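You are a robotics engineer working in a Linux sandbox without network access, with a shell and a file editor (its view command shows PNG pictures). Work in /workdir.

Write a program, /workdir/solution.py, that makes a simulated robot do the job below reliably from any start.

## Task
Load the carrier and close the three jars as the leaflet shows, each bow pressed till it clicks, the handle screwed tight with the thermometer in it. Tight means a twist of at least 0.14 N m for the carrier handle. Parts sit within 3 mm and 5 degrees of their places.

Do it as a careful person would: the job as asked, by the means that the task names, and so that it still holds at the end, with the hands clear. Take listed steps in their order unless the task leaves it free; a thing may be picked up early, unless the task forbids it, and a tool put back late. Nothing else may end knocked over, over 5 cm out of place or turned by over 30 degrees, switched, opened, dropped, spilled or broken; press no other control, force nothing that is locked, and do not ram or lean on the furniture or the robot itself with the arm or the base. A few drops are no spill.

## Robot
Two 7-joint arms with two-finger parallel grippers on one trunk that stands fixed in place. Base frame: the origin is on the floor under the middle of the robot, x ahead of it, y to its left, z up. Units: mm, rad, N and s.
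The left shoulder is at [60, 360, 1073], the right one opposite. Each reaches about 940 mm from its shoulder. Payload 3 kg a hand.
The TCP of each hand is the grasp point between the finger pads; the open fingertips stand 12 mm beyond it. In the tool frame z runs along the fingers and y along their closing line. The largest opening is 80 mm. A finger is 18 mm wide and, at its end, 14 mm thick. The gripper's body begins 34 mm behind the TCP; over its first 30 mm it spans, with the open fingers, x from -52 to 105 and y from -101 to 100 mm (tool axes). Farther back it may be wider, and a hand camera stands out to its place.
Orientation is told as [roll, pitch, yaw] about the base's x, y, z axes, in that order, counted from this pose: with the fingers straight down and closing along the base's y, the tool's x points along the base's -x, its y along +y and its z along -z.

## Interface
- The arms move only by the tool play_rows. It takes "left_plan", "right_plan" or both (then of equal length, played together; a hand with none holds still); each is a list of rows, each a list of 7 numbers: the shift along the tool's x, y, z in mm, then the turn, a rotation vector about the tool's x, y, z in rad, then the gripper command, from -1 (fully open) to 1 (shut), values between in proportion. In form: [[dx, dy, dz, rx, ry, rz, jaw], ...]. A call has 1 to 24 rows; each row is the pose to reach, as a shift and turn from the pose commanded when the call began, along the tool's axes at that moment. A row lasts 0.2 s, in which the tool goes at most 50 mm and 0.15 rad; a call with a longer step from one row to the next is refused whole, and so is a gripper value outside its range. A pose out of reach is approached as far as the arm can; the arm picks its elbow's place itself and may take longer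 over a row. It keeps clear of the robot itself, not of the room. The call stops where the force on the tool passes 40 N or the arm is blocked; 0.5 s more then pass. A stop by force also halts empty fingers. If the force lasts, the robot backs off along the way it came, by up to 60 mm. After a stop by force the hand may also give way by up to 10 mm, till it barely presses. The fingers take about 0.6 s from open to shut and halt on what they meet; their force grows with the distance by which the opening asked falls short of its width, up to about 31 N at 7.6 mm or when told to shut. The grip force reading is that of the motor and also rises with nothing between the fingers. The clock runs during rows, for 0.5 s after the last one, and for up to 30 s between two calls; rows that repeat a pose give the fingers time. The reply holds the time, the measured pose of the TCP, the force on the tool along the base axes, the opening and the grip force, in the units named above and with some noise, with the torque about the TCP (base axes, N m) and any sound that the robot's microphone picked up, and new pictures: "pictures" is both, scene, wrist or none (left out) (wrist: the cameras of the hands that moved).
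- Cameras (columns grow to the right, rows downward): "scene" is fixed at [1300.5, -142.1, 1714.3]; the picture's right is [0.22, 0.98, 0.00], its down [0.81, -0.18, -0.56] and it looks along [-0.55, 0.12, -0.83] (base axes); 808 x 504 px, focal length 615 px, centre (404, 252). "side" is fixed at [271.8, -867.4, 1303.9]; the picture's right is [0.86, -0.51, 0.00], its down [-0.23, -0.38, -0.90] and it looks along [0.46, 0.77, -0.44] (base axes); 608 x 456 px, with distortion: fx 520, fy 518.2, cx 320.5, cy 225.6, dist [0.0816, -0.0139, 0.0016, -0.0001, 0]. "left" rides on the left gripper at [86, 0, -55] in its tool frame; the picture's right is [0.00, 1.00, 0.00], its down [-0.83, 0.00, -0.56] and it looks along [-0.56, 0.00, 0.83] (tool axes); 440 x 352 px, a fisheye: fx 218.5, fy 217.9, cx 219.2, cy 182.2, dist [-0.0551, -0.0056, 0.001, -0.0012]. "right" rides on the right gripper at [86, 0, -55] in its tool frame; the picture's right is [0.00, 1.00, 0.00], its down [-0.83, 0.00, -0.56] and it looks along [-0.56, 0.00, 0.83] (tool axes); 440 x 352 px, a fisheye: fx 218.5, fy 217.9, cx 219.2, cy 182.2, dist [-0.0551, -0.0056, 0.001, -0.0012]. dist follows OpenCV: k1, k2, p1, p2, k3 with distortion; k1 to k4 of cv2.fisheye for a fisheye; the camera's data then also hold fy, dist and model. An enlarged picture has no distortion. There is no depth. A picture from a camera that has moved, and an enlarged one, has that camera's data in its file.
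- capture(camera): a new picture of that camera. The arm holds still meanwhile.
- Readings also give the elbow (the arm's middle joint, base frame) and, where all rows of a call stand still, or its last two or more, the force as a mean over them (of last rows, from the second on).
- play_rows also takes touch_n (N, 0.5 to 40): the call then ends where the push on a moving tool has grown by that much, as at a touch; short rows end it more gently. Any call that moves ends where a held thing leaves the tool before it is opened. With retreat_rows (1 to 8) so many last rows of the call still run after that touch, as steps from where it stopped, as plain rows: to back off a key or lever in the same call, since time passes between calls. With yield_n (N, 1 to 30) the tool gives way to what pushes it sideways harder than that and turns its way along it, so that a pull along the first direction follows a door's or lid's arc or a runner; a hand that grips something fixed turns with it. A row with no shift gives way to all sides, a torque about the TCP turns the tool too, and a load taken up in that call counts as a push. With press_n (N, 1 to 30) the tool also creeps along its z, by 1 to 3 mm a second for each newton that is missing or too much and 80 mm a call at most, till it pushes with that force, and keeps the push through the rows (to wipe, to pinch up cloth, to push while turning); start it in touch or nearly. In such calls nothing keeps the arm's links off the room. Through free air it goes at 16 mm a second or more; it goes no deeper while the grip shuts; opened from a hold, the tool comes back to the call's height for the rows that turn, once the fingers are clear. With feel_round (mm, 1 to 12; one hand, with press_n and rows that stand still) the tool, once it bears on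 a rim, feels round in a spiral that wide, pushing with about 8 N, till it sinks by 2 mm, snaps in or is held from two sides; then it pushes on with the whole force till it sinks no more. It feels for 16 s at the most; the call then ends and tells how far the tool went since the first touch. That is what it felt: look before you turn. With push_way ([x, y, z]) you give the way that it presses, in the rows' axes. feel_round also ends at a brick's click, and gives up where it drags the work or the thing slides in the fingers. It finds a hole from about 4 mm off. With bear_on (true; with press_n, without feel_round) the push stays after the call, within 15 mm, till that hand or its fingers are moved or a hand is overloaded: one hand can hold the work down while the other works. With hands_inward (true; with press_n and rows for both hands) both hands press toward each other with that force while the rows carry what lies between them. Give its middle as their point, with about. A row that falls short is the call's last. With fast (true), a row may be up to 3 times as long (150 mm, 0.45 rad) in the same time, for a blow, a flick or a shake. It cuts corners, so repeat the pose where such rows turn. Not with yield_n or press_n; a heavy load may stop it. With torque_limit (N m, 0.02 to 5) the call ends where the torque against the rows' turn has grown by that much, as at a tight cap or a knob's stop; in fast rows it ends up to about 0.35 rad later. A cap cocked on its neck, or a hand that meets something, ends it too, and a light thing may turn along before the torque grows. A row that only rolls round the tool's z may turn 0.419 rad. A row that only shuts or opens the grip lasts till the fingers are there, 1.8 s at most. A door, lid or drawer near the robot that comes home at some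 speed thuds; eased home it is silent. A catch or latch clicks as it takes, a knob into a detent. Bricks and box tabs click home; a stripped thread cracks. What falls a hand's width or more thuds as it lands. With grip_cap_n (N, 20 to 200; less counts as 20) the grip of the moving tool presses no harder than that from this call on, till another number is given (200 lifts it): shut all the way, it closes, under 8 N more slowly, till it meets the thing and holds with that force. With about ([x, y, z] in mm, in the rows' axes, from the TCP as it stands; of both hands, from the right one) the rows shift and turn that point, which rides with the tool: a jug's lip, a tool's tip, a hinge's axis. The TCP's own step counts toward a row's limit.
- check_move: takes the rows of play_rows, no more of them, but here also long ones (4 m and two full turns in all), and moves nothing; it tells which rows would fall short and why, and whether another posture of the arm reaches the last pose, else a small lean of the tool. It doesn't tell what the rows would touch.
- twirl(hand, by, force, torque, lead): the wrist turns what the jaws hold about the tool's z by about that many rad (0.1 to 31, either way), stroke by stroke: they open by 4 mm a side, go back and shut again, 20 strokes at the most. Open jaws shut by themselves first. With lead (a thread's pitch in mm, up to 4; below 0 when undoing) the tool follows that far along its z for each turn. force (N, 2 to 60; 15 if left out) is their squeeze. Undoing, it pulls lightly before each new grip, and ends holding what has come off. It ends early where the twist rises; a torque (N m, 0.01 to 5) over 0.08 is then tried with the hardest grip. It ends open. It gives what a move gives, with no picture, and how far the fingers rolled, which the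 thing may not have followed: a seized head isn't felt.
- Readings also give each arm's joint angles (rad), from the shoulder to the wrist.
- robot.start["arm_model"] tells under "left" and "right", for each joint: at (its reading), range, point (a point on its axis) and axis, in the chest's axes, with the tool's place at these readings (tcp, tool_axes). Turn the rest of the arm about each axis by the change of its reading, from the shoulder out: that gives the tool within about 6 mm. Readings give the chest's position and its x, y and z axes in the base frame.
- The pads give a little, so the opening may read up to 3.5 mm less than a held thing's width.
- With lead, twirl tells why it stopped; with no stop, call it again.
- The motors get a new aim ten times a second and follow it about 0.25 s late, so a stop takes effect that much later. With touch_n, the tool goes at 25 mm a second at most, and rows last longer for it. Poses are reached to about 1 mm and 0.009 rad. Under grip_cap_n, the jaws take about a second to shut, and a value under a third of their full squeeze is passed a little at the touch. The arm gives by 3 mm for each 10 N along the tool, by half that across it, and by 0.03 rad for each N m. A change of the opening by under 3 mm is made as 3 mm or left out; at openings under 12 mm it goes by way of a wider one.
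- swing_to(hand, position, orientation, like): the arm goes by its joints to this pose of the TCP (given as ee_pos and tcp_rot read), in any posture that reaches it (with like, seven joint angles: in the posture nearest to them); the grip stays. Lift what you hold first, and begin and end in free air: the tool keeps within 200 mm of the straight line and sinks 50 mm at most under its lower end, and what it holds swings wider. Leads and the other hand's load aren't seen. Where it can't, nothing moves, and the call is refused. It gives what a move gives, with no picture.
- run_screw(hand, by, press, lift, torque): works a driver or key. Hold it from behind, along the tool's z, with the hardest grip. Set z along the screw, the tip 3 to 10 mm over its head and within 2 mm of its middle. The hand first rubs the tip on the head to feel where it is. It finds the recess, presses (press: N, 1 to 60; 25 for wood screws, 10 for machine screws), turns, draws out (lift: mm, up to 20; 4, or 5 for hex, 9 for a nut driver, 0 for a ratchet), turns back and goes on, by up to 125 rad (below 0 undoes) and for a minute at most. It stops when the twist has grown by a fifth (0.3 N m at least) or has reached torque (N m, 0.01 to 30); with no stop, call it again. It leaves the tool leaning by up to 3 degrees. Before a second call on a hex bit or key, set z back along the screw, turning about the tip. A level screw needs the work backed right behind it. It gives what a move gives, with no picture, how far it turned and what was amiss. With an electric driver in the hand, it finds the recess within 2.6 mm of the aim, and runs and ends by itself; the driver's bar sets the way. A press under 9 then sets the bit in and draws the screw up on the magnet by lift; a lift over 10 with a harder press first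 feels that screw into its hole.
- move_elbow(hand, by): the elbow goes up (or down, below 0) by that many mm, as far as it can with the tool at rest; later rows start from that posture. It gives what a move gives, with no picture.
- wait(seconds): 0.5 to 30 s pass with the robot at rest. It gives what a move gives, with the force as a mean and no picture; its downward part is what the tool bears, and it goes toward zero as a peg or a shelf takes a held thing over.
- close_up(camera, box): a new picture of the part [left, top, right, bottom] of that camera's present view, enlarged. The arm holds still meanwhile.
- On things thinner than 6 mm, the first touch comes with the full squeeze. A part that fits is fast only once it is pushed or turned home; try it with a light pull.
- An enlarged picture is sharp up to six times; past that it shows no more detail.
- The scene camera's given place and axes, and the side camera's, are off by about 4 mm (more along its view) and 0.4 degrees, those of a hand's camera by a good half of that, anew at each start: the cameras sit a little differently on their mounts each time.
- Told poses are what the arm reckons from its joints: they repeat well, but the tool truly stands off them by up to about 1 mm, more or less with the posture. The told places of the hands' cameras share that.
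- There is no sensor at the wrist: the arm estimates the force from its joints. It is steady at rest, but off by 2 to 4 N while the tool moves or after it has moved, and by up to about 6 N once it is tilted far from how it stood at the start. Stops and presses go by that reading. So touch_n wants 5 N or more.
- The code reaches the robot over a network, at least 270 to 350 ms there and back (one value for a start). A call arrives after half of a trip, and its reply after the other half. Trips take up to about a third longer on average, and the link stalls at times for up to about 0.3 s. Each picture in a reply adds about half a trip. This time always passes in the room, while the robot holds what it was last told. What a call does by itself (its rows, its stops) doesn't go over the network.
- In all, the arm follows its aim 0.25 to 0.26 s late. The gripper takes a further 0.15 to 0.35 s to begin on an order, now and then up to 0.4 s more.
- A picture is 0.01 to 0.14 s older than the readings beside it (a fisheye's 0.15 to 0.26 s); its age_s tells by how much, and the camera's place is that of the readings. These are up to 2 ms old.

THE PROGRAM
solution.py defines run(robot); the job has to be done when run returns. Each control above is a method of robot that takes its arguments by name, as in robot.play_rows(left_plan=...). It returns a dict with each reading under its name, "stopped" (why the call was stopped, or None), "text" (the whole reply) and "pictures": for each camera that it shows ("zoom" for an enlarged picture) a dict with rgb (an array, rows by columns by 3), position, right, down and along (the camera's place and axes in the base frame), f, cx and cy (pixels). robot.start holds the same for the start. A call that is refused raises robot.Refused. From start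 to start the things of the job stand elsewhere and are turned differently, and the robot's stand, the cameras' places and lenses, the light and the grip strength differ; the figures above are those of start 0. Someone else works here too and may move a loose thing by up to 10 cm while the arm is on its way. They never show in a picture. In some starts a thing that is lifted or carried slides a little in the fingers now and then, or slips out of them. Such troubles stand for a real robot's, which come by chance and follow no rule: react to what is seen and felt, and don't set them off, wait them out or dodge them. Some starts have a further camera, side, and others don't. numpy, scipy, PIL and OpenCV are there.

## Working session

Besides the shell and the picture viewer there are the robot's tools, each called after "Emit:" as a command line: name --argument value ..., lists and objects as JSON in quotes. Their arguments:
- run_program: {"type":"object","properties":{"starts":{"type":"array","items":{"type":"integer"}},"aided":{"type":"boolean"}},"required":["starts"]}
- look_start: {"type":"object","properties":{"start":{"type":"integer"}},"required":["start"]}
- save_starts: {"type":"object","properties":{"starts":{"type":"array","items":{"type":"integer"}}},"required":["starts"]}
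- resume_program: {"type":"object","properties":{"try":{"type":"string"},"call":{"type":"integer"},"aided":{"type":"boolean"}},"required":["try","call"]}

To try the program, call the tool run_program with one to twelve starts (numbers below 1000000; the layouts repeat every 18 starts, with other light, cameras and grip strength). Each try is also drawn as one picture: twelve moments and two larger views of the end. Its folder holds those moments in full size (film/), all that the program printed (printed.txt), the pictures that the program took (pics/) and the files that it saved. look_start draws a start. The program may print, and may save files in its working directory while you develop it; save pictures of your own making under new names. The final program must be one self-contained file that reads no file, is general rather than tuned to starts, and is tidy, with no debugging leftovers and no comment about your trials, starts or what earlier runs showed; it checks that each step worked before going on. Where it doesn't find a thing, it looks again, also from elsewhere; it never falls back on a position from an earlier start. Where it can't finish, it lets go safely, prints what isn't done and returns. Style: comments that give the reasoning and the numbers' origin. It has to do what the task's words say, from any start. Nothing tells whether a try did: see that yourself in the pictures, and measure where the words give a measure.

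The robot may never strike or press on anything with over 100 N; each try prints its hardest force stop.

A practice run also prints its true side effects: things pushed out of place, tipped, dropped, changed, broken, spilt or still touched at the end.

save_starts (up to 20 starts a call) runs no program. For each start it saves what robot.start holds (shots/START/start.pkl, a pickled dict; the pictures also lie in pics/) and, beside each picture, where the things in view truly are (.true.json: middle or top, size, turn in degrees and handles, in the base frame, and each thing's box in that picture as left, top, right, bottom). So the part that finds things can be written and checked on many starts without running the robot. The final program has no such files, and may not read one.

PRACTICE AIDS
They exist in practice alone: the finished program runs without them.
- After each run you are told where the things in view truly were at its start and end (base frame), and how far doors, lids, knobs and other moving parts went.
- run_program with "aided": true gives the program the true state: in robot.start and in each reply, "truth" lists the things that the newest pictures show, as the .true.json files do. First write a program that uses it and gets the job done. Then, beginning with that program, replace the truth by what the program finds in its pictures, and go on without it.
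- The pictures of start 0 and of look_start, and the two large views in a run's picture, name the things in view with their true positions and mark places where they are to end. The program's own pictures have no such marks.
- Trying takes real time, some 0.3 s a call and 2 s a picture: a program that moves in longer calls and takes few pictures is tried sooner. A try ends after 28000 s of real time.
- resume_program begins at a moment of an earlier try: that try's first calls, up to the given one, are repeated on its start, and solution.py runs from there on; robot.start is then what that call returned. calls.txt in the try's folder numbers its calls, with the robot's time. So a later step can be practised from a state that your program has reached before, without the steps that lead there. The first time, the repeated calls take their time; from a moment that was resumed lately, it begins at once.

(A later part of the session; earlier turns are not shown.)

```bash
cd /workdir && cat src/p7_job.py
```

```text
# ---------------------------------------------------------------- looking and planning

MATCH = 0.45        # the least share of an outline that has to show in a close picture
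GOOD_MATCH = 0.75   # with this share no other pose needs to be tried
LANE = PLATE + 25   # loose things keep so far from the carrier's middle, which leaves room to take them later
HOVER = 100         # a hand this far back from its grasp has the part in the middle of its picture


def hover(tool):
    return tool @ Pose((0, 0, -HOVER))


class Cell:
    """Both arms and what they know: finding things, and choosing how to take them and where to put them."""

    def __init__(self, robot):
        self.link, self.world = Link(robot), World()
        self.arms = [Arm(self.link, self.world, name) for name in ("left", "right")]
        self.lane = None        # the stretch along which the carrier is to slide
        self.failed = []        # tool poses at which a pick went wrong

    def other(self, arm):
        return self.arms[arm is self.arms[0]]

    def use(self, arm):
        """The hands don't keep clear of each other, so one waits at its own side while the other works."""
        self.other(arm).park()
        return arm

    def overview(self, x, y, z):
        """A picture straight down from there, 64 degrees wide. The camera goes ahead of the hand,
        and the hand leans out by 24 degrees, so that the fingers stay at the picture's edge."""
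        arm = self.use(self.arms[int(y < 0)])
        eye = np.array([np.clip(x, 600, 850), np.clip(y, -520, 520), z])
        outward = arm.side * max(0, arm.side * heading(eye - arm.shoulder))     # spares the last joint
        R = turn(outward * UP) @ turn(-24 * DEG * EY) @ turn(np.pi * UP) @ DOWN
        goal = Pose(eye - R @ CAMERA.p, R)
        arm.glide(arm.aim.raised(max(0, goal.p[2] - arm.aim.p[2])), goal)
        return arm, arm.snap([119, 42, 319, 242])

    def survey(self, shift=0):
        """Eight overlapping pictures that take in all that the arms can reach, each with its arm."""
        return [self.overview(x - shift, side * (y + shift), 1150 - shift)
                for side in (1, -1) for x, y in ((650, 150), (850, 150), (850, 450), (650, 450))]

    def explore(self):
        """Find the carrier, use it to set the cameras right, and then find the rest in the same pictures."""
        for arm in self.arms:
            arm.lens = Pose()
        shots = self.survey()
        views = [view for _, view in shots]
        self.world.find_furniture(views)
        self.world.find_part(views, CARRIER, LYING[CARRIER])
        for arm in self.arms[::-1]:
            self.calibrate(arm)
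        for arm, view in shots:
            view.camera = view.camera @ arm.lens
        self.world.find_furniture(views)
        for shape, ways in LYING.items():
            self.world.find_part(views, shape, ways[:1])
        if self.world.lacks(BOARD):
            self.find(BOARD)

    def find(self, shape, near=None):
        """Look for a part that isn't known: from three places over where it was, then all over the table.
        Fallen parts are easily mistaken, so that search waits till there are pictures of everything."""
        views = []
        for shift in ((0, 0), (-70, 70), (70, -70)) if near is not None else ():
            views.append(self.overview(*(near[:2] + shift), 1080)[1])
            if self.world.find_part(views[-1:], shape, LYING[shape][:1]):
                return
        for shift in (0, 50):
            all_views = views + [view for _, view in self.survey(shift)]
            if any(self.world.find_part(all_views, shape, ways[shape]) for ways in (LYING, ASLANT) if shape in ways):
                return

    def lose(self, thing):
        """Forget where the thing was, and look for it. What stands in the carrier has moved with it."""
        known = self.world.things
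        self.world.things = [other for other in known if thing not in (other, other.base)]
        try:
            self.find(thing.shape, thing.middle)
        finally:
            if thing.shape is CARRIER:
                for found in self.world.all(CARRIER):
                    thing.put(CARRIER.spun_like(found.pose, thing.pose.R), None)
                self.world.things = known

    def find_strays(self):
        while self.world.astray:
            self.lose(self.world.astray.pop())

    def lookout(self, arm, point, yaw):
        """A pose with the point on the camera's axis, 210 mm off, as near this yaw as the arm can."""
        outward = turn(heading(point - arm.shoulder) * UP)
        for lean, off in sorted(grid([0, 15, 30, 45], range(-90, 91, 15)).tolist(), key=lambda o: o[0] + abs(o[1])):
            R = outward @ turn(-lean * DEG * EY) @ turn((yaw + off) * DEG * UP) @ DOWN
            pose = Pose(point - R @ CAMERA((0, 0, 210)), R)
            lift = max(0, arm.travel_height([pose], arm.span()) - pose.p[2])
            if lift < 40 and arm.reaches(pose.raised(lift)):
                return pose.raised(lift)
        raise Trouble(f"the {arm.name} camera can't get near enough")

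    def visit(self, thing):
        """Bring the nearer camera close to the thing; gives its arm."""
        arm = self.use(self.arms[int(thing.middle[1] < 0)])
        arm.travel(self.lookout(arm, thing.middle, 0))
        return arm

    def calibrate(self, arm):
        """The camera sits up to about 6 mm off its told place. Seen from three sides, the carrier has
        to come out at one place, level and on the table; least squares give the camera's shift and turn."""
        for _ in range(3):
            rows, sights = [], 0
            carrier = self.the(CARRIER)
            for yaw in (0, -90, -180):
                self.use(arm).travel(self.lookout(arm, carrier.middle, yaw * arm.side))
                view, fit_from = self.gaze(arm, carrier)
                fit = fit_from(carrier.pose, (5, 5, 4, 1, 1, 3))
                if fit.match < MATCH:
                    break
                R, lever = view.camera.R, np.cross(np.eye(3), view.camera.local(fit.pose.p))
                lean = shortest_turn(UP, fit.pose.R[:, 2])
                # Unknowns: shift, turn, the carrier's place. A fit is good to 0.4 mm and 0.2 degrees.
                rows += [np.column_stack([-R, R @ lever, np.eye(3), fit.pose.p]) / 0.4,
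                         np.column_stack([0 * R, -R, 0 * R, lean])[:2] / (0.2 * DEG)]
                sights += 1
            if sights < 3:
                self.lose(carrier)
                continue
            priors = np.column_stack([np.eye(9), TABLE * np.eye(9)[8]]) * np.array([1 / 3] * 3 + [4 / DEG] * 3 + [0, 0, 2])[:, None]
            system = np.vstack(rows + [priors])
            x = np.linalg.lstsq(system[:, :9], system[:, 9], rcond=None)[0]
            if np.abs(system[:, :9] @ x - system[:, 9]).max() < 4:
                arm.lens = arm.lens @ Pose(x[:3], turn(x[3:6]))
                carrier.put(Pose(x[6:], turn(heading(fit.pose.R[:, 0]) * UP)), None)
                return
        raise Trouble(f"the {arm.name} camera's pictures of the carrier don't agree")

    def loose(self, shape):
        """The parts of this kind that lie about; it looks for them if none is known."""
        if all(thing.base for thing in self.world.all(shape)):
            self.find(shape)
        things = [thing for thing in self.world.all(shape) if not thing.base]
        if not things:
            raise Trouble(f"no {shape.name} is to be seen")
        return things

    def the(self, shape):
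        return self.loose(shape)[0]

    def gaze(self, arm, thing):
        """Take a close picture. Gives it, and a function that fits the thing in it near a pose."""
        shape, middle = thing.shape, thing.middle
        view = arm.look(middle + (thing.skin - middle) * (1 + 8 / shape.radius))
        screens = self.world.screens(but=thing) + arm.screens(True) + self.other(arm).screens(False)
        pivot = thing.base.grasp.spot if thing.base in self.arms else shape.middle
        spin_shows = [1] * 5 + [shape.symmetry != ROUND]
        return view, lambda pose, loose: track(view, shape, pose, np.multiply(loose, spin_shows), pivot, screens)

    def sight(self, arm, thing, loose, looser):
        """Correct the thing's pose by a close picture; tells whether it showed there.
        A looser fit has more ways to match by chance, so it has to do clearly better."""
        fit_from = self.gaze(arm, thing)[1]
        fit = fit_from(thing.pose, loose)
        if fit.match < GOOD_MATCH:
            other = fit_from(thing.pose, looser)
            fit = other if other.match > max(fit.match, MATCH) + 0.12 else fit
        if fit.match >= MATCH:
            thing.put(fit.pose, thing.base)
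        return fit.match >= MATCH

    def sight_lying(self, arm, thing):
        """The same for a thing that lies about, most likely flat. If it doesn't show, it is searched for."""
        view, fit_from = self.gaze(arm, thing)

        def resting(pose):
            return [fit_from(rest, at_rest(thing.shape, rest)) for rest in self.world.rests(thing, pose)]

        fits = resting(thing.pose)
        if all(fit.match < GOOD_MATCH for fit in fits):
            anyhow = fit_from(thing.pose, ANYHOW)
            sunk = max(0, TABLE - anyhow.pose(thing.shape.skin)[:, 2].min())
            fits += resting(anyhow.pose) + [Fit(anyhow.pose.raised(sunk), anyhow.match - 0.12)]
            if thing.shape is LID:      # glass looks much the same either way up
                fits += [Fit(fit.pose, fit.match - 0.04) for fit in resting(thing.pose.turned(np.pi * EX, thing.middle))]
            # From above, a bow on its feet looks like one on its hump; from here it doesn't.
            for rival in self.world.sightings([view], thing.shape, LYING[thing.shape], thing)[:2]:
                fits += [Fit(fit.pose, fit.match - 0.12) for fit in resting(rival)]
        fit = max(fits, key=lambda fit: fit.match)
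        if fit.match >= MATCH:
            thing.put(fit.pose, None)
        else:
            self.world.refute(thing)
            self.find_strays()
        return fit.match >= MATCH

    def sight_held(self, arm, thing):
        """See how the thing lies in the hand that holds it. If the picture doesn't tell, the grasp does."""
        across = np.abs(thing.offset.R)
        loose = np.concatenate([IN_HAND[:3] @ across, IN_HAND[3:] @ across])
        loose[:3] += thing.base is not arm      # the two arms' readings differ by about a millimetre
        self.sight(arm, thing, loose, 2.5 * loose)

    def sight_carrier(self, arm):
        carrier = self.the(CARRIER)
        if not self.sight(arm, carrier, (3, 3, 0.7, 0, 0, 2), (8, 8, 0.7, 0, 0, 12)):
            self.world.astray.append(carrier)
            raise Trouble("the carrier isn't where it was")
        return carrier

    def choose(self, thing, allowed=lambda arm, tool: True):
        """The best way to pick the thing up, as (cost, arm, grasp, tool pose), or None."""
        options, wire = [], thing.pose(thing.shape.wire)
        for spin, grasp in itertools.product(thing.shape.spins, GRASPS[thing.shape]):
            tool = thing.pose @ spin @ grasp.pose
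            if 2 * DEG < abs(tool.R[2, 1]) < 12 * DEG:      # on a part that lies a little aslant, the pads stay level
                closing = tool.R[:, 1]
                tool = tool.turned(shortest_turn(closing, closing * (1, 1, 0)), (thing.pose @ spin)(grasp.spot))
            if lean_of(tool) < 55 * DEG:
                cost = 200 * grasp.role + grasp.cost + lean_of(tool) / DEG
                cost += 150 * sum(apart(tool.p, bad.p) < 15 and angle_between(tool.R, bad.R) < 0.3 for bad in self.failed)
                for arm in self.arms:
                    if all(map(arm.reaches, (tool, tool.raised(HOVER), hover(tool)))):
                        effort = 0.05 * arm.stretch(tool) + max(0, arm.stretch(tool) - 700) + 2 * abs(arm.twist(tool))
                        effort += 4 * angle_between(tool.R, arm.aim.R) + 0.02 * apart(tool.p, arm.aim.p)
                        # 6 mm of room round the hand are better than the 2 that will do.
                        options += [(cost + effort + extra, margin, arm, grasp, tool) for margin, extra in ((6, 0), (2, 40))]
        for cost, margin, arm, grasp, tool in sorted(options, key=lambda option: option[0]):
            # The hand comes straight down, and must not land on the thing itself.
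            if hidden(wire, tool.p - 1e4 * UP, [(tool, solid) for solid in fingers(grasp.opening) + PALM], 1).any():
                continue
            lift = max(0, grasp.gap - arm.room(tool, grasp.opening, margin, [thing]))
            if lift <= grasp.play and allowed(arm, tool):
                return cost, arm, grasp, tool.raised(lift)
        return None

    def free_places(self, but):
        """Places well on the table, and how far each lies from the nearest thing or the carrier's lane."""
        places = grid(np.arange(560.0, 900, 20), np.arange(-680.0, 681, 20), [TABLE])
        places = places[self.world.inland(places) > 70]
        skins = np.vstack([thing.skin[:, :2] for thing in self.world.things if thing is not but])
        free = cKDTree(skins).query(places[:, :2])[0]
        if self.lane:
            free = np.minimum(free, from_stretch(places, *self.lane) - LANE)
        return places, free

    def laying(self, arm):
        """The hand's pose with the load on the table, in the nearest way of lying that isn't upside down.
        Where the hand can't lean that far, the load topples the rest of the way."""
        thing, held, options = arm.load, arm.pose, []
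        rests = [lying.rests[-1] for lying in LYING[thing.shape] if lying.rests[-1][2, 2] > -0.5]
        for spin, rest in itertools.product(thing.shape.spins, rests):
            tilt = shortest_turn((thing.pose @ spin).R @ rest[2], UP)
            for share in np.linspace(1, 0, 16):
                tool = held.turned(share * tilt, thing.middle)
                tool = tool.raised(TABLE - (tool @ thing.offset)(thing.shape.skin)[:, 2].min())
                if share == 0 or lean_of(tool) < 55 * DEG and arm.hull(tool, arm.span(), 0)[0][:, 2].min() > TABLE - 2:
                    options.append(((1.5 - share) * np.linalg.norm(tilt), tool))
                    break
        return min(options, key=lambda option: option[0])[1]

    def resting_pose(self, arm):
        """The tool pose that puts the load down on a free spot, from where it is easy to take."""
        thing, held = arm.load, self.laying(arm)
        places, free = self.free_places(thing)
        stretch = np.hypot(*(places - arm.shoulder)[:, :2].T)
        merit = np.minimum(free, 130) - 0.05 * np.hypot(*(places - thing.middle)[:, :2].T) - np.maximum(stretch - 740, 0)
        places = [places[i] for i in np.argsort(-merit) if free[i] > thing.shape.radius]
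        offset, middle, found = thing.offset, (held @ thing.offset)(thing.shape.middle), []
        for place, angle in itertools.product(places, (0, 45, -45, 90, -90, 135, -135, 180)):
            tool = held.turned(angle * DEG * UP, middle).moved((place - middle) * (1, 1, 0))
            if arm.reaches(tool) and arm.reaches(tool.raised(HOVER)):
                lift = max(0, 0.3 - arm.room(tool, arm.grasp.opening, 6, [thing]))
                if lift < 10:
                    found.append(tool.raised(lift))
                    thing.put(tool @ offset, None)
                    choice = self.choose(thing)
                    easy = not self.world.rests(thing, thing.pose) or choice and choice[2].role != MOVE
                    thing.base, thing.offset = arm, offset
                    if easy or len(found) == 60:
                        return found[-1 if easy else 0]
        if not found:
            raise Trouble(f"there is no room to put the {thing.shape.name} down")
        return found[0]

    def facing(self, arm, shape):
        """A hand's orientation at a handover. The hands lean away from each other, with their cameras
        hanging down on the outside: they stand at a right angle, but face to face to turn a lid over."""
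        return turn(-arm.side * (90 if shape is LID else 45) * DEG * EX) @ arm.home.R

    def meeting(self, giver):
        """The giver's pose for a handover over free table."""
        taker, thing = self.other(giver), giver.load
        R = self.facing(giver, thing.shape)
        places, free = self.free_places(thing)
        # A part that falls may bounce 100 mm, which should take it neither off the table nor among the jars.
        safety = np.minimum(self.world.inland(places), 150) + np.minimum(np.hypot(*(places - self.the(CARRIER).middle)[:, :2].T), 250)
        for place in places[np.argsort(0.2 * np.abs(places[:, 1]) + 0.1 * places[:, 0] - np.minimum(free, 100) - safety)]:
            give = Pose(place, R)
            grasp, take = self.taking(taker, give @ thing.offset, thing.shape)
            if giver.reaches(give.raised(150)) and taker.reaches(take.raised(150)):
                lift = max(giver.travel_height([give], giver.span()) - give.p[2],
                           taker.travel_height([take], grasp.opening) - take.p[2])
                if giver.reaches(give.raised(lift)) and taker.reaches(take.raised(lift)):
                    return give.raised(lift)
        raise Trouble("the hands can't meet")

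    def taking(self, taker, pose, shape):
        """The grasp and tool pose for taking a part that is held out at this pose."""
        R = self.facing(taker, shape)
        if shape is LID:        # the fingers of the two hands go crosswise
            R = R @ turn(-taker.side * 90 * DEG * UP)
        options = [(grasp, pose @ spin @ grasp.pose) for spin in shape.spins for grasp in GRASPS[shape] if grasp.role == PLACE]
        return min(options, key=lambda option: angle_between(option[1].R, R))

    def placing(self, arm, seat_pose):
        """The seat's pose, spun so that the arm can best put its load there."""
        options = []
        for spin in arm.load.shape.spins:
            tool = seat_pose @ spin @ arm.load.offset.inv()
            if arm.reaches(tool) and arm.reaches(tool.raised(HOVER)):
                cost = arm.stretch(tool) / 30 + abs(arm.twist(tool))
                options.append((cost + 0.5 * angle_between(tool.R, arm.aim.R), spin, tool))
        for _, spin, tool in sorted(options, key=lambda option: option[0]):
            if arm.room(tool, arm.grasp.opening, 2, [arm.load]) > -12 * (arm.load.shape is RING):   # see drop_ring
                return spin
        raise Trouble(f"the {arm.name} hand can't get to the {arm.load.shape.name}'s place")
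```

```bash
cd /workdir && cat src/p5_arm.py src/p6_grasps.py
```

```text
# ---------------------------------------------------------------- the arms

DOWN = np.diag([-1.0, 1.0, -1.0])       # the tool's axes at roll, pitch and yaw 0
CAMERA = Pose((86, 0, -55), np.column_stack([EY, unit(np.array([-0.826, 0, -0.564])), unit(np.array([-0.564, 0, 0.826]))]))
PALM = [Box((0, 0, -67), (64, 204, 66)), Box((-42, 0, -67), (20, 60, 66))]
CAMERA_BOX = Box((68, 0, -56), (74, 50, 40))
BODY_POINTS = np.vstack([solid.skin(16) for solid in PALM + [CAMERA_BOX]])
# From the arm's model: the wrist's centre lies 207 mm up the tool and 88 mm towards the shoulder,
# and the stretched arm puts it 719 mm from there. 6 mm are kept in hand.
WRIST_BACK, WRIST_ASIDE, STRETCH = 207, 88, 713
# A hand travels this high over the table, which clears a jar (76) that someone has moved.
TRAVEL_FLOOR = 78
TRAVEL_GAP = 10
# Joint angles with the elbow up and in the plane of the arm, and the last joint in the middle of its range.
EASY_POSTURE = [0, 0.3, 0, 1.9, 0, 1.0, -0.8]


def fingers(opening):
    return [solid for side in (-1, 1) for solid in (
        Box((0, side * (opening / 2 + 7), -3), (18, 14, 30)), Box((0, side * (opening / 2 + 14), -24), (22, 26, 24)))]


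@lru_cache(maxsize=None)
def finger_points(opening):
    return np.vstack([solid.skin(7) for solid in fingers(opening)])


def lean_of(pose):
    """The angle between the fingers and straight down."""
    return np.arccos(np.clip(-pose.R[2, 2], -1, 1))


class Link:
    """The robot, with its latest readings."""

    def __init__(self, robot):
        self.robot, self.readings = robot, dict(robot.start)

    def call(self, name, **arguments):
        try:
            reply = getattr(self.robot, name)(**arguments)
        except self.robot.Refused as refusal:
            raise Trouble(f"{name} was refused: {refusal}") from None
        self.readings.update(reply)
        return reply


class Arm:
    def __init__(self, link, world, name):
        self.link, self.world, self.name = link, world, name
        self.side = 1 if name == "left" else -1
        self.shoulder = np.add(link.readings["chest position"], link.readings["arm_model"][name]["point"][0])
        # Far enough out for the upper arm to lean forward: while it stands upright, the posture drifts.
        self.home = Pose((620, 540 * self.side, 1000), turn(-self.side * np.pi / 2 * UP) @ DOWN)
        self.aim = self.pose        # the pose that the robot was last told to hold; rows count from it
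        self.opening = 80           # as last told; 0 while it grips
        self.lens = Pose()          # where the camera truly is, seen from its told place
        self.load = self.grasp = None
        self.tries = 0              # how often the load has been brought to its place since it was gripped

    def reading(self, name):
        return self.link.readings[f"{self.name}_{name}"]

    @property
    def pose(self):
        return Pose(self.reading("ee_pos"), Rotation.from_euler("xyz", self.reading("tcp_rot")).as_matrix() @ DOWN)

    # -- what the arm can do

    def wrist(self, pose):
        """The wrist's centre, and the direction from the tool's axis to it."""
        z = pose.R[:, 2]
        on_axis = pose.p - WRIST_BACK * z
        inward = self.shoulder - on_axis
        aside = unit(inward - z * (inward @ z))
        return on_axis + WRIST_ASIDE * aside, aside

    def stretch(self, pose):
        return np.linalg.norm(self.wrist(pose)[0] - self.shoulder)

    def twist(self, pose):
        """How far the last joint stands from the middle of its range, which lies 45 degrees off."""
        x, y, _ = self.wrist(pose)[1] @ pose.R
        return wrap(np.arctan2(y, x) + self.side * 45 * DEG)

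    def reaches(self, pose):
        """The last joint has 164 degrees either way, of which 150 are used."""
        return self.stretch(pose) < STRETCH and abs(self.twist(pose)) < 150 * DEG

    def hull(self, pose, opening, margin):
        """Points on the outside of hand, wrist and forearm, and the margin that each needs sideways.
        Wrist and forearm are about 120 mm thick: points 60 mm under their axis stand for them."""
        wrist = self.wrist(pose)[0]
        axis = [pose((0, 0, -130)), pose((0, 0, -WRIST_BACK)), wrist, wrist + 100 * unit(self.shoulder - wrist)]
        groups = [(pose(finger_points(opening)), margin), (pose(BODY_POINTS), margin + 6), (axis - 60 * UP, margin + 60)]
        return np.vstack([points for points, _ in groups]), np.concatenate([np.full(len(p), m, float) for p, m in groups])

    def room(self, pose, opening, margin, skip=()):
        return self.world.room(*self.hull(pose, opening, margin), skip)

    def travel_height(self, poses, opening):
        """The least height of the TCP at which hand and load clear all things at each of these poses."""
        flats = [pose.raised(-pose.p[2]) for pose in poses]
        points, margins = (np.concatenate(x) for x in zip(*(self.hull(flat, opening, 16) for flat in flats)))
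        room = self.world.room(points, margins, [self.load], TRAVEL_FLOOR)
        if self.load:
            points = np.vstack([(flat @ self.load.offset)(self.load.shape.skin[::3]) for flat in flats])
            room = min(room, self.world.room(points, np.full(len(points), 16.0), [self.load], TRAVEL_FLOOR / 2))
        return TRAVEL_GAP - room

    def span(self):
        """The gap between the fingers, whether they are open or grip."""
        return self.opening or round(self.reading("gripper_width"))

    # -- moving

    def split(self, pose):
        """The orientation as a yaw, counted so that a sweep stays in the last joint's range, and a lean."""
        lean = shortest_turn(-UP, pose.R[:, 2])
        yawed = turn(-lean) @ pose.R @ DOWN
        middle = heading(pose.p - self.shoulder) - self.side * 45 * DEG
        return middle + wrap(heading(yawed[:, 0]) - middle), lean @ yawed

    def way(self, a, b, step):
        """Poses from a (left out) to b, a row apart. What is gripped upright stays so all along.
        Where a turning, leaning hand would get out of reach, the way bends towards the shoulder."""
        (yaw_a, lean_a), (yaw_b, lean_b) = self.split(a), self.split(b)
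        turning = abs(yaw_b - yaw_a) + np.linalg.norm(lean_b - lean_a)
        limit = max(STRETCH, self.stretch(a), self.stretch(b))

        def at(t):
            R = turn((yaw_a + t * (yaw_b - yaw_a)) * UP) @ turn(lean_a + t * (lean_b - lean_a)) @ DOWN
            pose = Pose(a.p + t * (b.p - a.p), R)
            return pose.moved(1.1 * max(0, self.stretch(pose) - limit) * level(heading(self.shoulder - pose.p)))

        for count in itertools.count(int(np.ceil(max(np.linalg.norm(b.p - a.p) / step, turning / 0.13, 1)))):
            poses = [at(t) for t in np.arange(count + 1) / count]
            if np.linalg.norm(np.diff([pose.p for pose in poses], axis=0), axis=1).max() < 1.1 * step:
                return poses[1:]

    def follow(self, poses, **stops):
        """Play the poses as rows. Tells whether one of the stops that were asked for ended them."""
        for first in range(0, len(poses), 20):      # 20 rows turn by less than half a turn
            rows = [[*self.aim.local(pose.p).tolist(), *turn_of(self.aim.R.T @ pose.R).tolist(), 1 - self.opening / 40]
                    for pose in poses[first:first + 20]]
            reply = self.link.call("play_rows", **{f"{self.name}_plan": rows}, **stops)
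            self.aim = poses[first + len(rows) - 1]
            give = np.linalg.norm(self.reading("wrist_force"))      # a stretched arm gives by up to 0.7 mm a newton
            short = np.linalg.norm(self.pose.p - self.aim.p) > 10 + give or angle_between(self.pose.R, self.aim.R) > 0.1
            if reply["stopped"] or short or "press_n" in stops:
                self.aim = self.pose
            self.check_hold(reply["stopped"])
            if reply["stopped"] and stops and "passed its limit" not in reply["stopped"]:
                return True
            if reply["stopped"] or short and "press_n" not in stops:
                raise Trouble(reply["stopped"] or f"the {self.name} arm fell short")
        return False

    def glide(self, *corners):
        """Go through free air. Each corner is played twice, so that the arm doesn't cut it."""
        poses = []
        for a, b in zip((self.aim, *corners), corners):
            if np.linalg.norm(b.p - a.p) > 0.05 or angle_between(a.R, b.R) > 0.002:
                poses += poses[-1:] + self.way(a, b, 25 if self.load else 40)
        if poses:
            self.follow(poses)
            # After a stop the aim is known from one reading only, and the servo leaves that about
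            # 0.5 mm off. So each free move corrects the aim by a part of what it misses.
            miss = self.pose.p - self.aim.p
            share = 0.3 if np.linalg.norm(miss) < 2 else 1.0
            self.aim = self.aim.turned(share * turn_of(self.pose.R @ self.aim.R.T), self.aim.p).moved(share * miss)

    def settle(self, goal):
        """Glide to the goal, and again till the reading lies within 0.5 mm of it."""
        for _ in range(4):
            self.glide(goal)
            if np.linalg.norm(self.pose.p - goal.p) < 0.5:
                break

    def travel(self, goal):
        """Go up, across, and down as near to the goal as is safe without feeling the way."""
        height = self.travel_height([self.aim] + self.way(self.aim, goal, 25), self.span())
        lowest = self.travel_height([goal], self.span())
        self.glide(*(pose.raised(max(0, z - pose.p[2])) for pose, z in ((self.aim, height), (goal, height), (goal, lowest))))

    def feel(self, goal, force, step):
        """Go to the goal unless something is touched on the way; tells whether it was.
        The stop comes 0.25 s late, so the step sets how hard the touch gets."""
        return self.follow(self.way(self.aim, goal, step), touch_n=force)

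    def withdraw(self):
        """Draw the open fingers back along their length."""
        self.glide(self.aim @ Pose((0, 0, -60)))

    def park(self):
        if np.linalg.norm(self.aim.p - self.home.p) > 5:
            self.travel(self.home)

    def straighten(self):
        """A leaning hand leaves the elbow out at the side, from where joints run into their stops.
        Raise it again, and if that doesn't do, swing into the usual posture."""
        if abs(self.reading("joint angles")[2]) > 1:
            self.park()
            self.link.call("move_elbow", hand=self.name, by=300)
            if abs(self.reading("joint angles")[2]) > 1:
                self.link.call("swing_to", hand=self.name, position=self.home.p.tolist(), like=EASY_POSTURE,
                               orientation=Rotation.from_matrix(self.home.R @ DOWN).as_euler("xyz").tolist())
            self.aim = self.pose

    # -- the gripper

    def open(self, opening):
        if opening != self.opening:
            self.opening = opening
            self.follow([self.aim])

    def grip(self, thing, grasp):
        """Shut the fingers, and take the thing as the load if their gap is its width."""
        try:
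            self.open(0)
            if abs(self.reading("gripper_width") - grasp.width) > 3.5:
                raise Trouble(f"the {self.name} hand missed the {thing.shape.name}")
        except Trouble:
            self.open(grasp.opening)
            raise
        self.load, self.grasp, self.tries = thing, grasp, 0
        thing.put(thing.shape.spun_like(thing.pose, self.pose.R @ grasp.pose.R.T), self)
        # The pads square and centre it.
        spot, across = thing.offset(grasp.spot), thing.offset.R @ grasp.across
        thing.offset = thing.offset.turned(shortest_turn(across, EY), spot).moved(-spot[1] * EY)

    def check_hold(self, stopped):
        if self.load and ("left the tool" in (stopped or "") or self.reading("gripper_width") < self.grasp.width - 3.5):
            self.world.astray.append(self.load)
            self.release()
            raise Trouble(f"the {self.world.astray[-1].shape.name} slipped from the {self.name} hand")

    def release(self, opening=None):
        thing, self.load = self.load, None
        if thing and thing.base is self:
            thing.put(thing.pose, None)
        self.open(opening or self.grasp.opening)

    # -- the camera

    def screens(self, own_camera):
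        return [(self.pose, solid) for solid in fingers(self.span()) + PALM + ([] if own_camera else [CAMERA_BOX])]

    def snap(self, box):
        picture = self.link.call("close_up", camera=self.name, box=box)["pictures"]["zoom"]
        axes = Rotation.from_matrix(np.column_stack([picture[k] for k in ("right", "down", "along")])).as_matrix()
        return View(picture, Pose(picture["position"], axes) @ self.lens)

    def look(self, points):
        """An enlarged picture of the square of the fisheye (f 218.5, k1 -0.055, 440 x 352) that shows the points."""
        v = (self.pose @ CAMERA).local(points)
        angle = np.arctan2(np.linalg.norm(v[:, :2], axis=1), v[:, 2])[:, None]
        pixels = np.clip((219, 182) + 218.5 * angle * (1 - 0.055 * angle ** 2) * unit(v[:, :2]), (70, 30), (370, 330))
        half = max(np.ptp(pixels, axis=0).max() / 2, 37)        # 74 px are enlarged six times
        middle = np.clip((pixels.min(0) + pixels.max(0)) / 2, half, np.array((440, 352)) - half)
        return self.snap(np.rint([*(middle - half), *(middle + half)]).astype(int).tolist())

# ---------------------------------------------------------------- grasps and seats
# A part is put in its place from above, with a PLACE grasp. Bows, handle and thermometer lie on
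# their sides, and after a fall a jar may too, or a lid on its top: one hand picks them up with a GIVE
# grasp and holds them out to the other. Where reach or room allow neither, a MOVE grasp first takes
# the part to a free spot.

PLACE, GIVE, MOVE = range(3)


@dataclass(eq=False)
class Grasp:
    role: int
    pose: Pose          # of the tool, in the part's frame
    spot: np.ndarray    # the point of the part between the pads
    across: np.ndarray  # the line along which they come to hold it
    width: float        # of the part there
    opening: int
    play: float         # how much higher the hand may stay, to keep `gap` over what lies below
    gap: float
    cost: float


def pad_point(depth, angle):
    """The point of a leaning pad that is to meet a part's spot. The pad gets lowest with one corner,
    so a flat part (depth 8 or more) is taken with the middle of what reaches down beside it."""
    pad = grid(np.linspace(-9, 9, 37), [0], np.linspace(-12, 12, 49))
    low = pad @ turn(EY * angle * DEG)[2]
    return pad[low >= low.max() - 2 * (12 - depth)].mean(0) if depth >= 8 else depth * UP


def grasps(role, spots, closing, along, width, opening, depth, play, lean=0, gap=1.5):
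    """Grasps at these spots (best first), which lie `depth` beyond the TCP: either way round, and
    leaning by up to `lean` degrees about the closing line, which adds about 3.5 mm of reach a degree.
    A far, thin part may also be met 22 degrees askew, as it turns into line when the fingers shut."""
    found = []
    stances = [(angle, skew) for angle in range(-lean, lean + 1, 10) for skew in (0, -22, 22)
               if skew == 0 or abs(angle) >= 40 and width < 30]
    for (rank, spot), y, (angle, skew) in itertools.product(enumerate(np.array(spots, float)), (closing, -closing), stances):
        R = turn(along * skew * DEG) @ np.column_stack([np.cross(y, along), y, along]) @ turn(EY * angle * DEG)
        pose = Pose(spot - R @ pad_point(depth, angle), R)
        # A giving hand has to keep its camera out of the taking hand's way.
        keeps_role = abs(angle) <= 10 if role == PLACE else angle == 0 and y is closing
        found.append(Grasp(role if keeps_role else MOVE, pose, spot, y, width, opening + (12 if skew else 0), play, gap,
                           cost=10 * rank + abs(angle) + 3 * abs(skew)))
    return found


def both(x, z):
    return [(x, 0, z), (-x, 0, z)]


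def on_axis(*heights):
    return [(0, 0, z) for z in heights]


GRASPS = {shape: [grasp for family in families for grasp in grasps(*family)] for shape, families in {
    # role, spots, closing line, way of the fingers, width, opening, depth, play, lean, gap
    # By the wall of a cup, on the side away from the stud.
    CARRIER: [(MOVE, [CUPS[0] + 31 * level(a) + 16 * UP], level(a), -UP, 4, 20, 9, 0) for a in np.arange(0, 181, 30) * DEG],
    JAR: [(PLACE, on_axis(50), EY, -UP, 57, 76, 7, 4, 50),                             # the flange
          (GIVE, on_axis(26), EX, -EY, 52, 76, 3, 4, 50)],                             # the belly
    # By its wall, so that it stays round, and with the fingertips no lower than the ring itself.
    RING: [(PLACE, [(0, 26, 1.5)], EY, -UP, 6, 20, 10.5, 1.5, 50, 0.3),
           (MOVE, [(0, 26, 1.5)], UP, -EY, 3, 16, 7, 1.5, 30)],                         # its faces
    LID: [(PLACE, on_axis(4), EY, -UP, 56, 74, 10, 1.5, 50),
          (GIVE, on_axis(4), EY, UP, 56, 74, 7, 3, 50),                                 # upside down
          (MOVE, [(13, 0, 4)], EY, -UP, 54, 74, 10, 1.5, 50),                           # short of its middle
          (MOVE, [(0, 0, 4), (13, 0, 4)], EY, -EX, 55, 74, 5, 2, 30),                   # from the side
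          (MOVE, [(0, 24, 6)], UP, -EY, 12, 28, 7, 1.5, 30)],                           # its faces
    BOW: [(PLACE, [(0, 0, 9)], EX, -UP, 15, 32, 6.5, 1, 50),                            # the hump, from above
          (GIVE, [(0, 0, -11)], EX, -EY, 62.5, 78, 8, 3, 50),                           # across both legs
          (MOVE, [(0, 0, 13), (0, 0, 16)], EX, -EY, 15, 28, 8, 3, 50),                  # across the hump
          (MOVE, both(30.8, -14) + both(30.8, -19), EX, -EY, 2, 16, 8, 3, 50),          # one leg
          (MOVE, both(30, -11.3) + both(34, -11.3), UP, -EY, 26, 40, 8, 3, 50),         # one leg, lengthwise
          (MOVE, both(19.3, 0.6), UP, -EY, 2, 16, 8, 3, 10),                            # one shoulder
          (MOVE, both(22, 1), EY, -UP, 12, 28, 5, 2, 50),                               # one shoulder, from above
          (MOVE, both(30.8, -17), EX, UP, 2, 22, 4, 2, 50),                             # one leg, upside down
          (MOVE, both(30.8, -17), EY, UP, 12, 28, 4, 2, 50)],                           # the same by its edges
    HANDLE: [(PLACE, [(0, 0, 117)], EY, -UP, 31, 50, 5, 2),                             # the knob
             (GIVE, on_axis(70, 52, 86, 32), EX, -EY, 15, 32, 4, 4, 50),                # the shaft
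             (MOVE, on_axis(117), EX, -EY, 31, 48, 4, 4, 50),                           # the knob, from the side
             (MOVE, on_axis(6), EX, -EY, 24, 40, 6, 2, 50),                             # the foot
             (MOVE, [(0, 13.5, 117.5)], UP, -EY, 25, 42, 8.5, 1, 50)],                  # the knob's ends
    THERMOMETER: [(PLACE, on_axis(77), EY, -UP, 42, 60, 3, 2),                          # the dial's rim
                  (GIVE, on_axis(48, 34, 20), EX, -EY, 5, 22, 5, 4, 40),                # the stem
                  (MOVE, on_axis(22, 12), EX, -EY, 5, 22, 9, 3, 50),                    # the stem, just over the table
                  (MOVE, on_axis(77), EX, -EY, 42, 60, 4, 4, 60),                       # the rim, from the side
                  (MOVE, [(0, 13, 77)], UP, -EY, 11, 28, 5, 4, 50),                     # the dial's faces
                  (MOVE, on_axis(25), EX, unit(UP - 0.8 * EY), 5, 30, 4, 2, 10)],       # the stem, upside down
}.items()}

# How far off a part's pose may be (as for refine) when it lies anyhow, and when it has slid in the
# fingers (about the tool's axes: the pads leave x and z free).
ANYHOW = (4, 4, 4, 6, 6, 6)
IN_HAND = (2, 1, 2, 1.5, 2.5, 1.5)


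def at_rest(shape, pose):
    """How far off the pose of a resting part may be. Long parts may lie with one end on the board."""
    vertical, long = np.abs(pose.R[2]) > 0.7, shape in (HANDLE, THERMOMETER)
    return np.concatenate([np.where(vertical, 0.5 + long, 4), np.where(vertical, 4, 4 * long)])


@dataclass(eq=False)
class Seat:
    shape: Shape
    pose: Pose          # in the carrier's frame
    entry: float        # how far over its seat the part first meets what guides it
    thing: Thing = None
    fastened: bool = False  # whether the bow has clicked, or the handle got tight


THREAD = 5      # the handle comes to rest so far over its seat, where its thread begins


def seats():
    """The leaflet's steps in their order. It shows all three bows lying the same way."""
    stacks = [Seat(shape, Pose(cup + z * UP), entry)
              for shape, z, entry in ((JAR, 5, 15), (RING, 72, 9), (LID, 75, 6), (BOW, 88.5, 25)) for cup in CUPS]
    return stacks + [Seat(HANDLE, Pose(13 * UP), 10), Seat(THERMOMETER, Pose(73 * UP), 70)]
```

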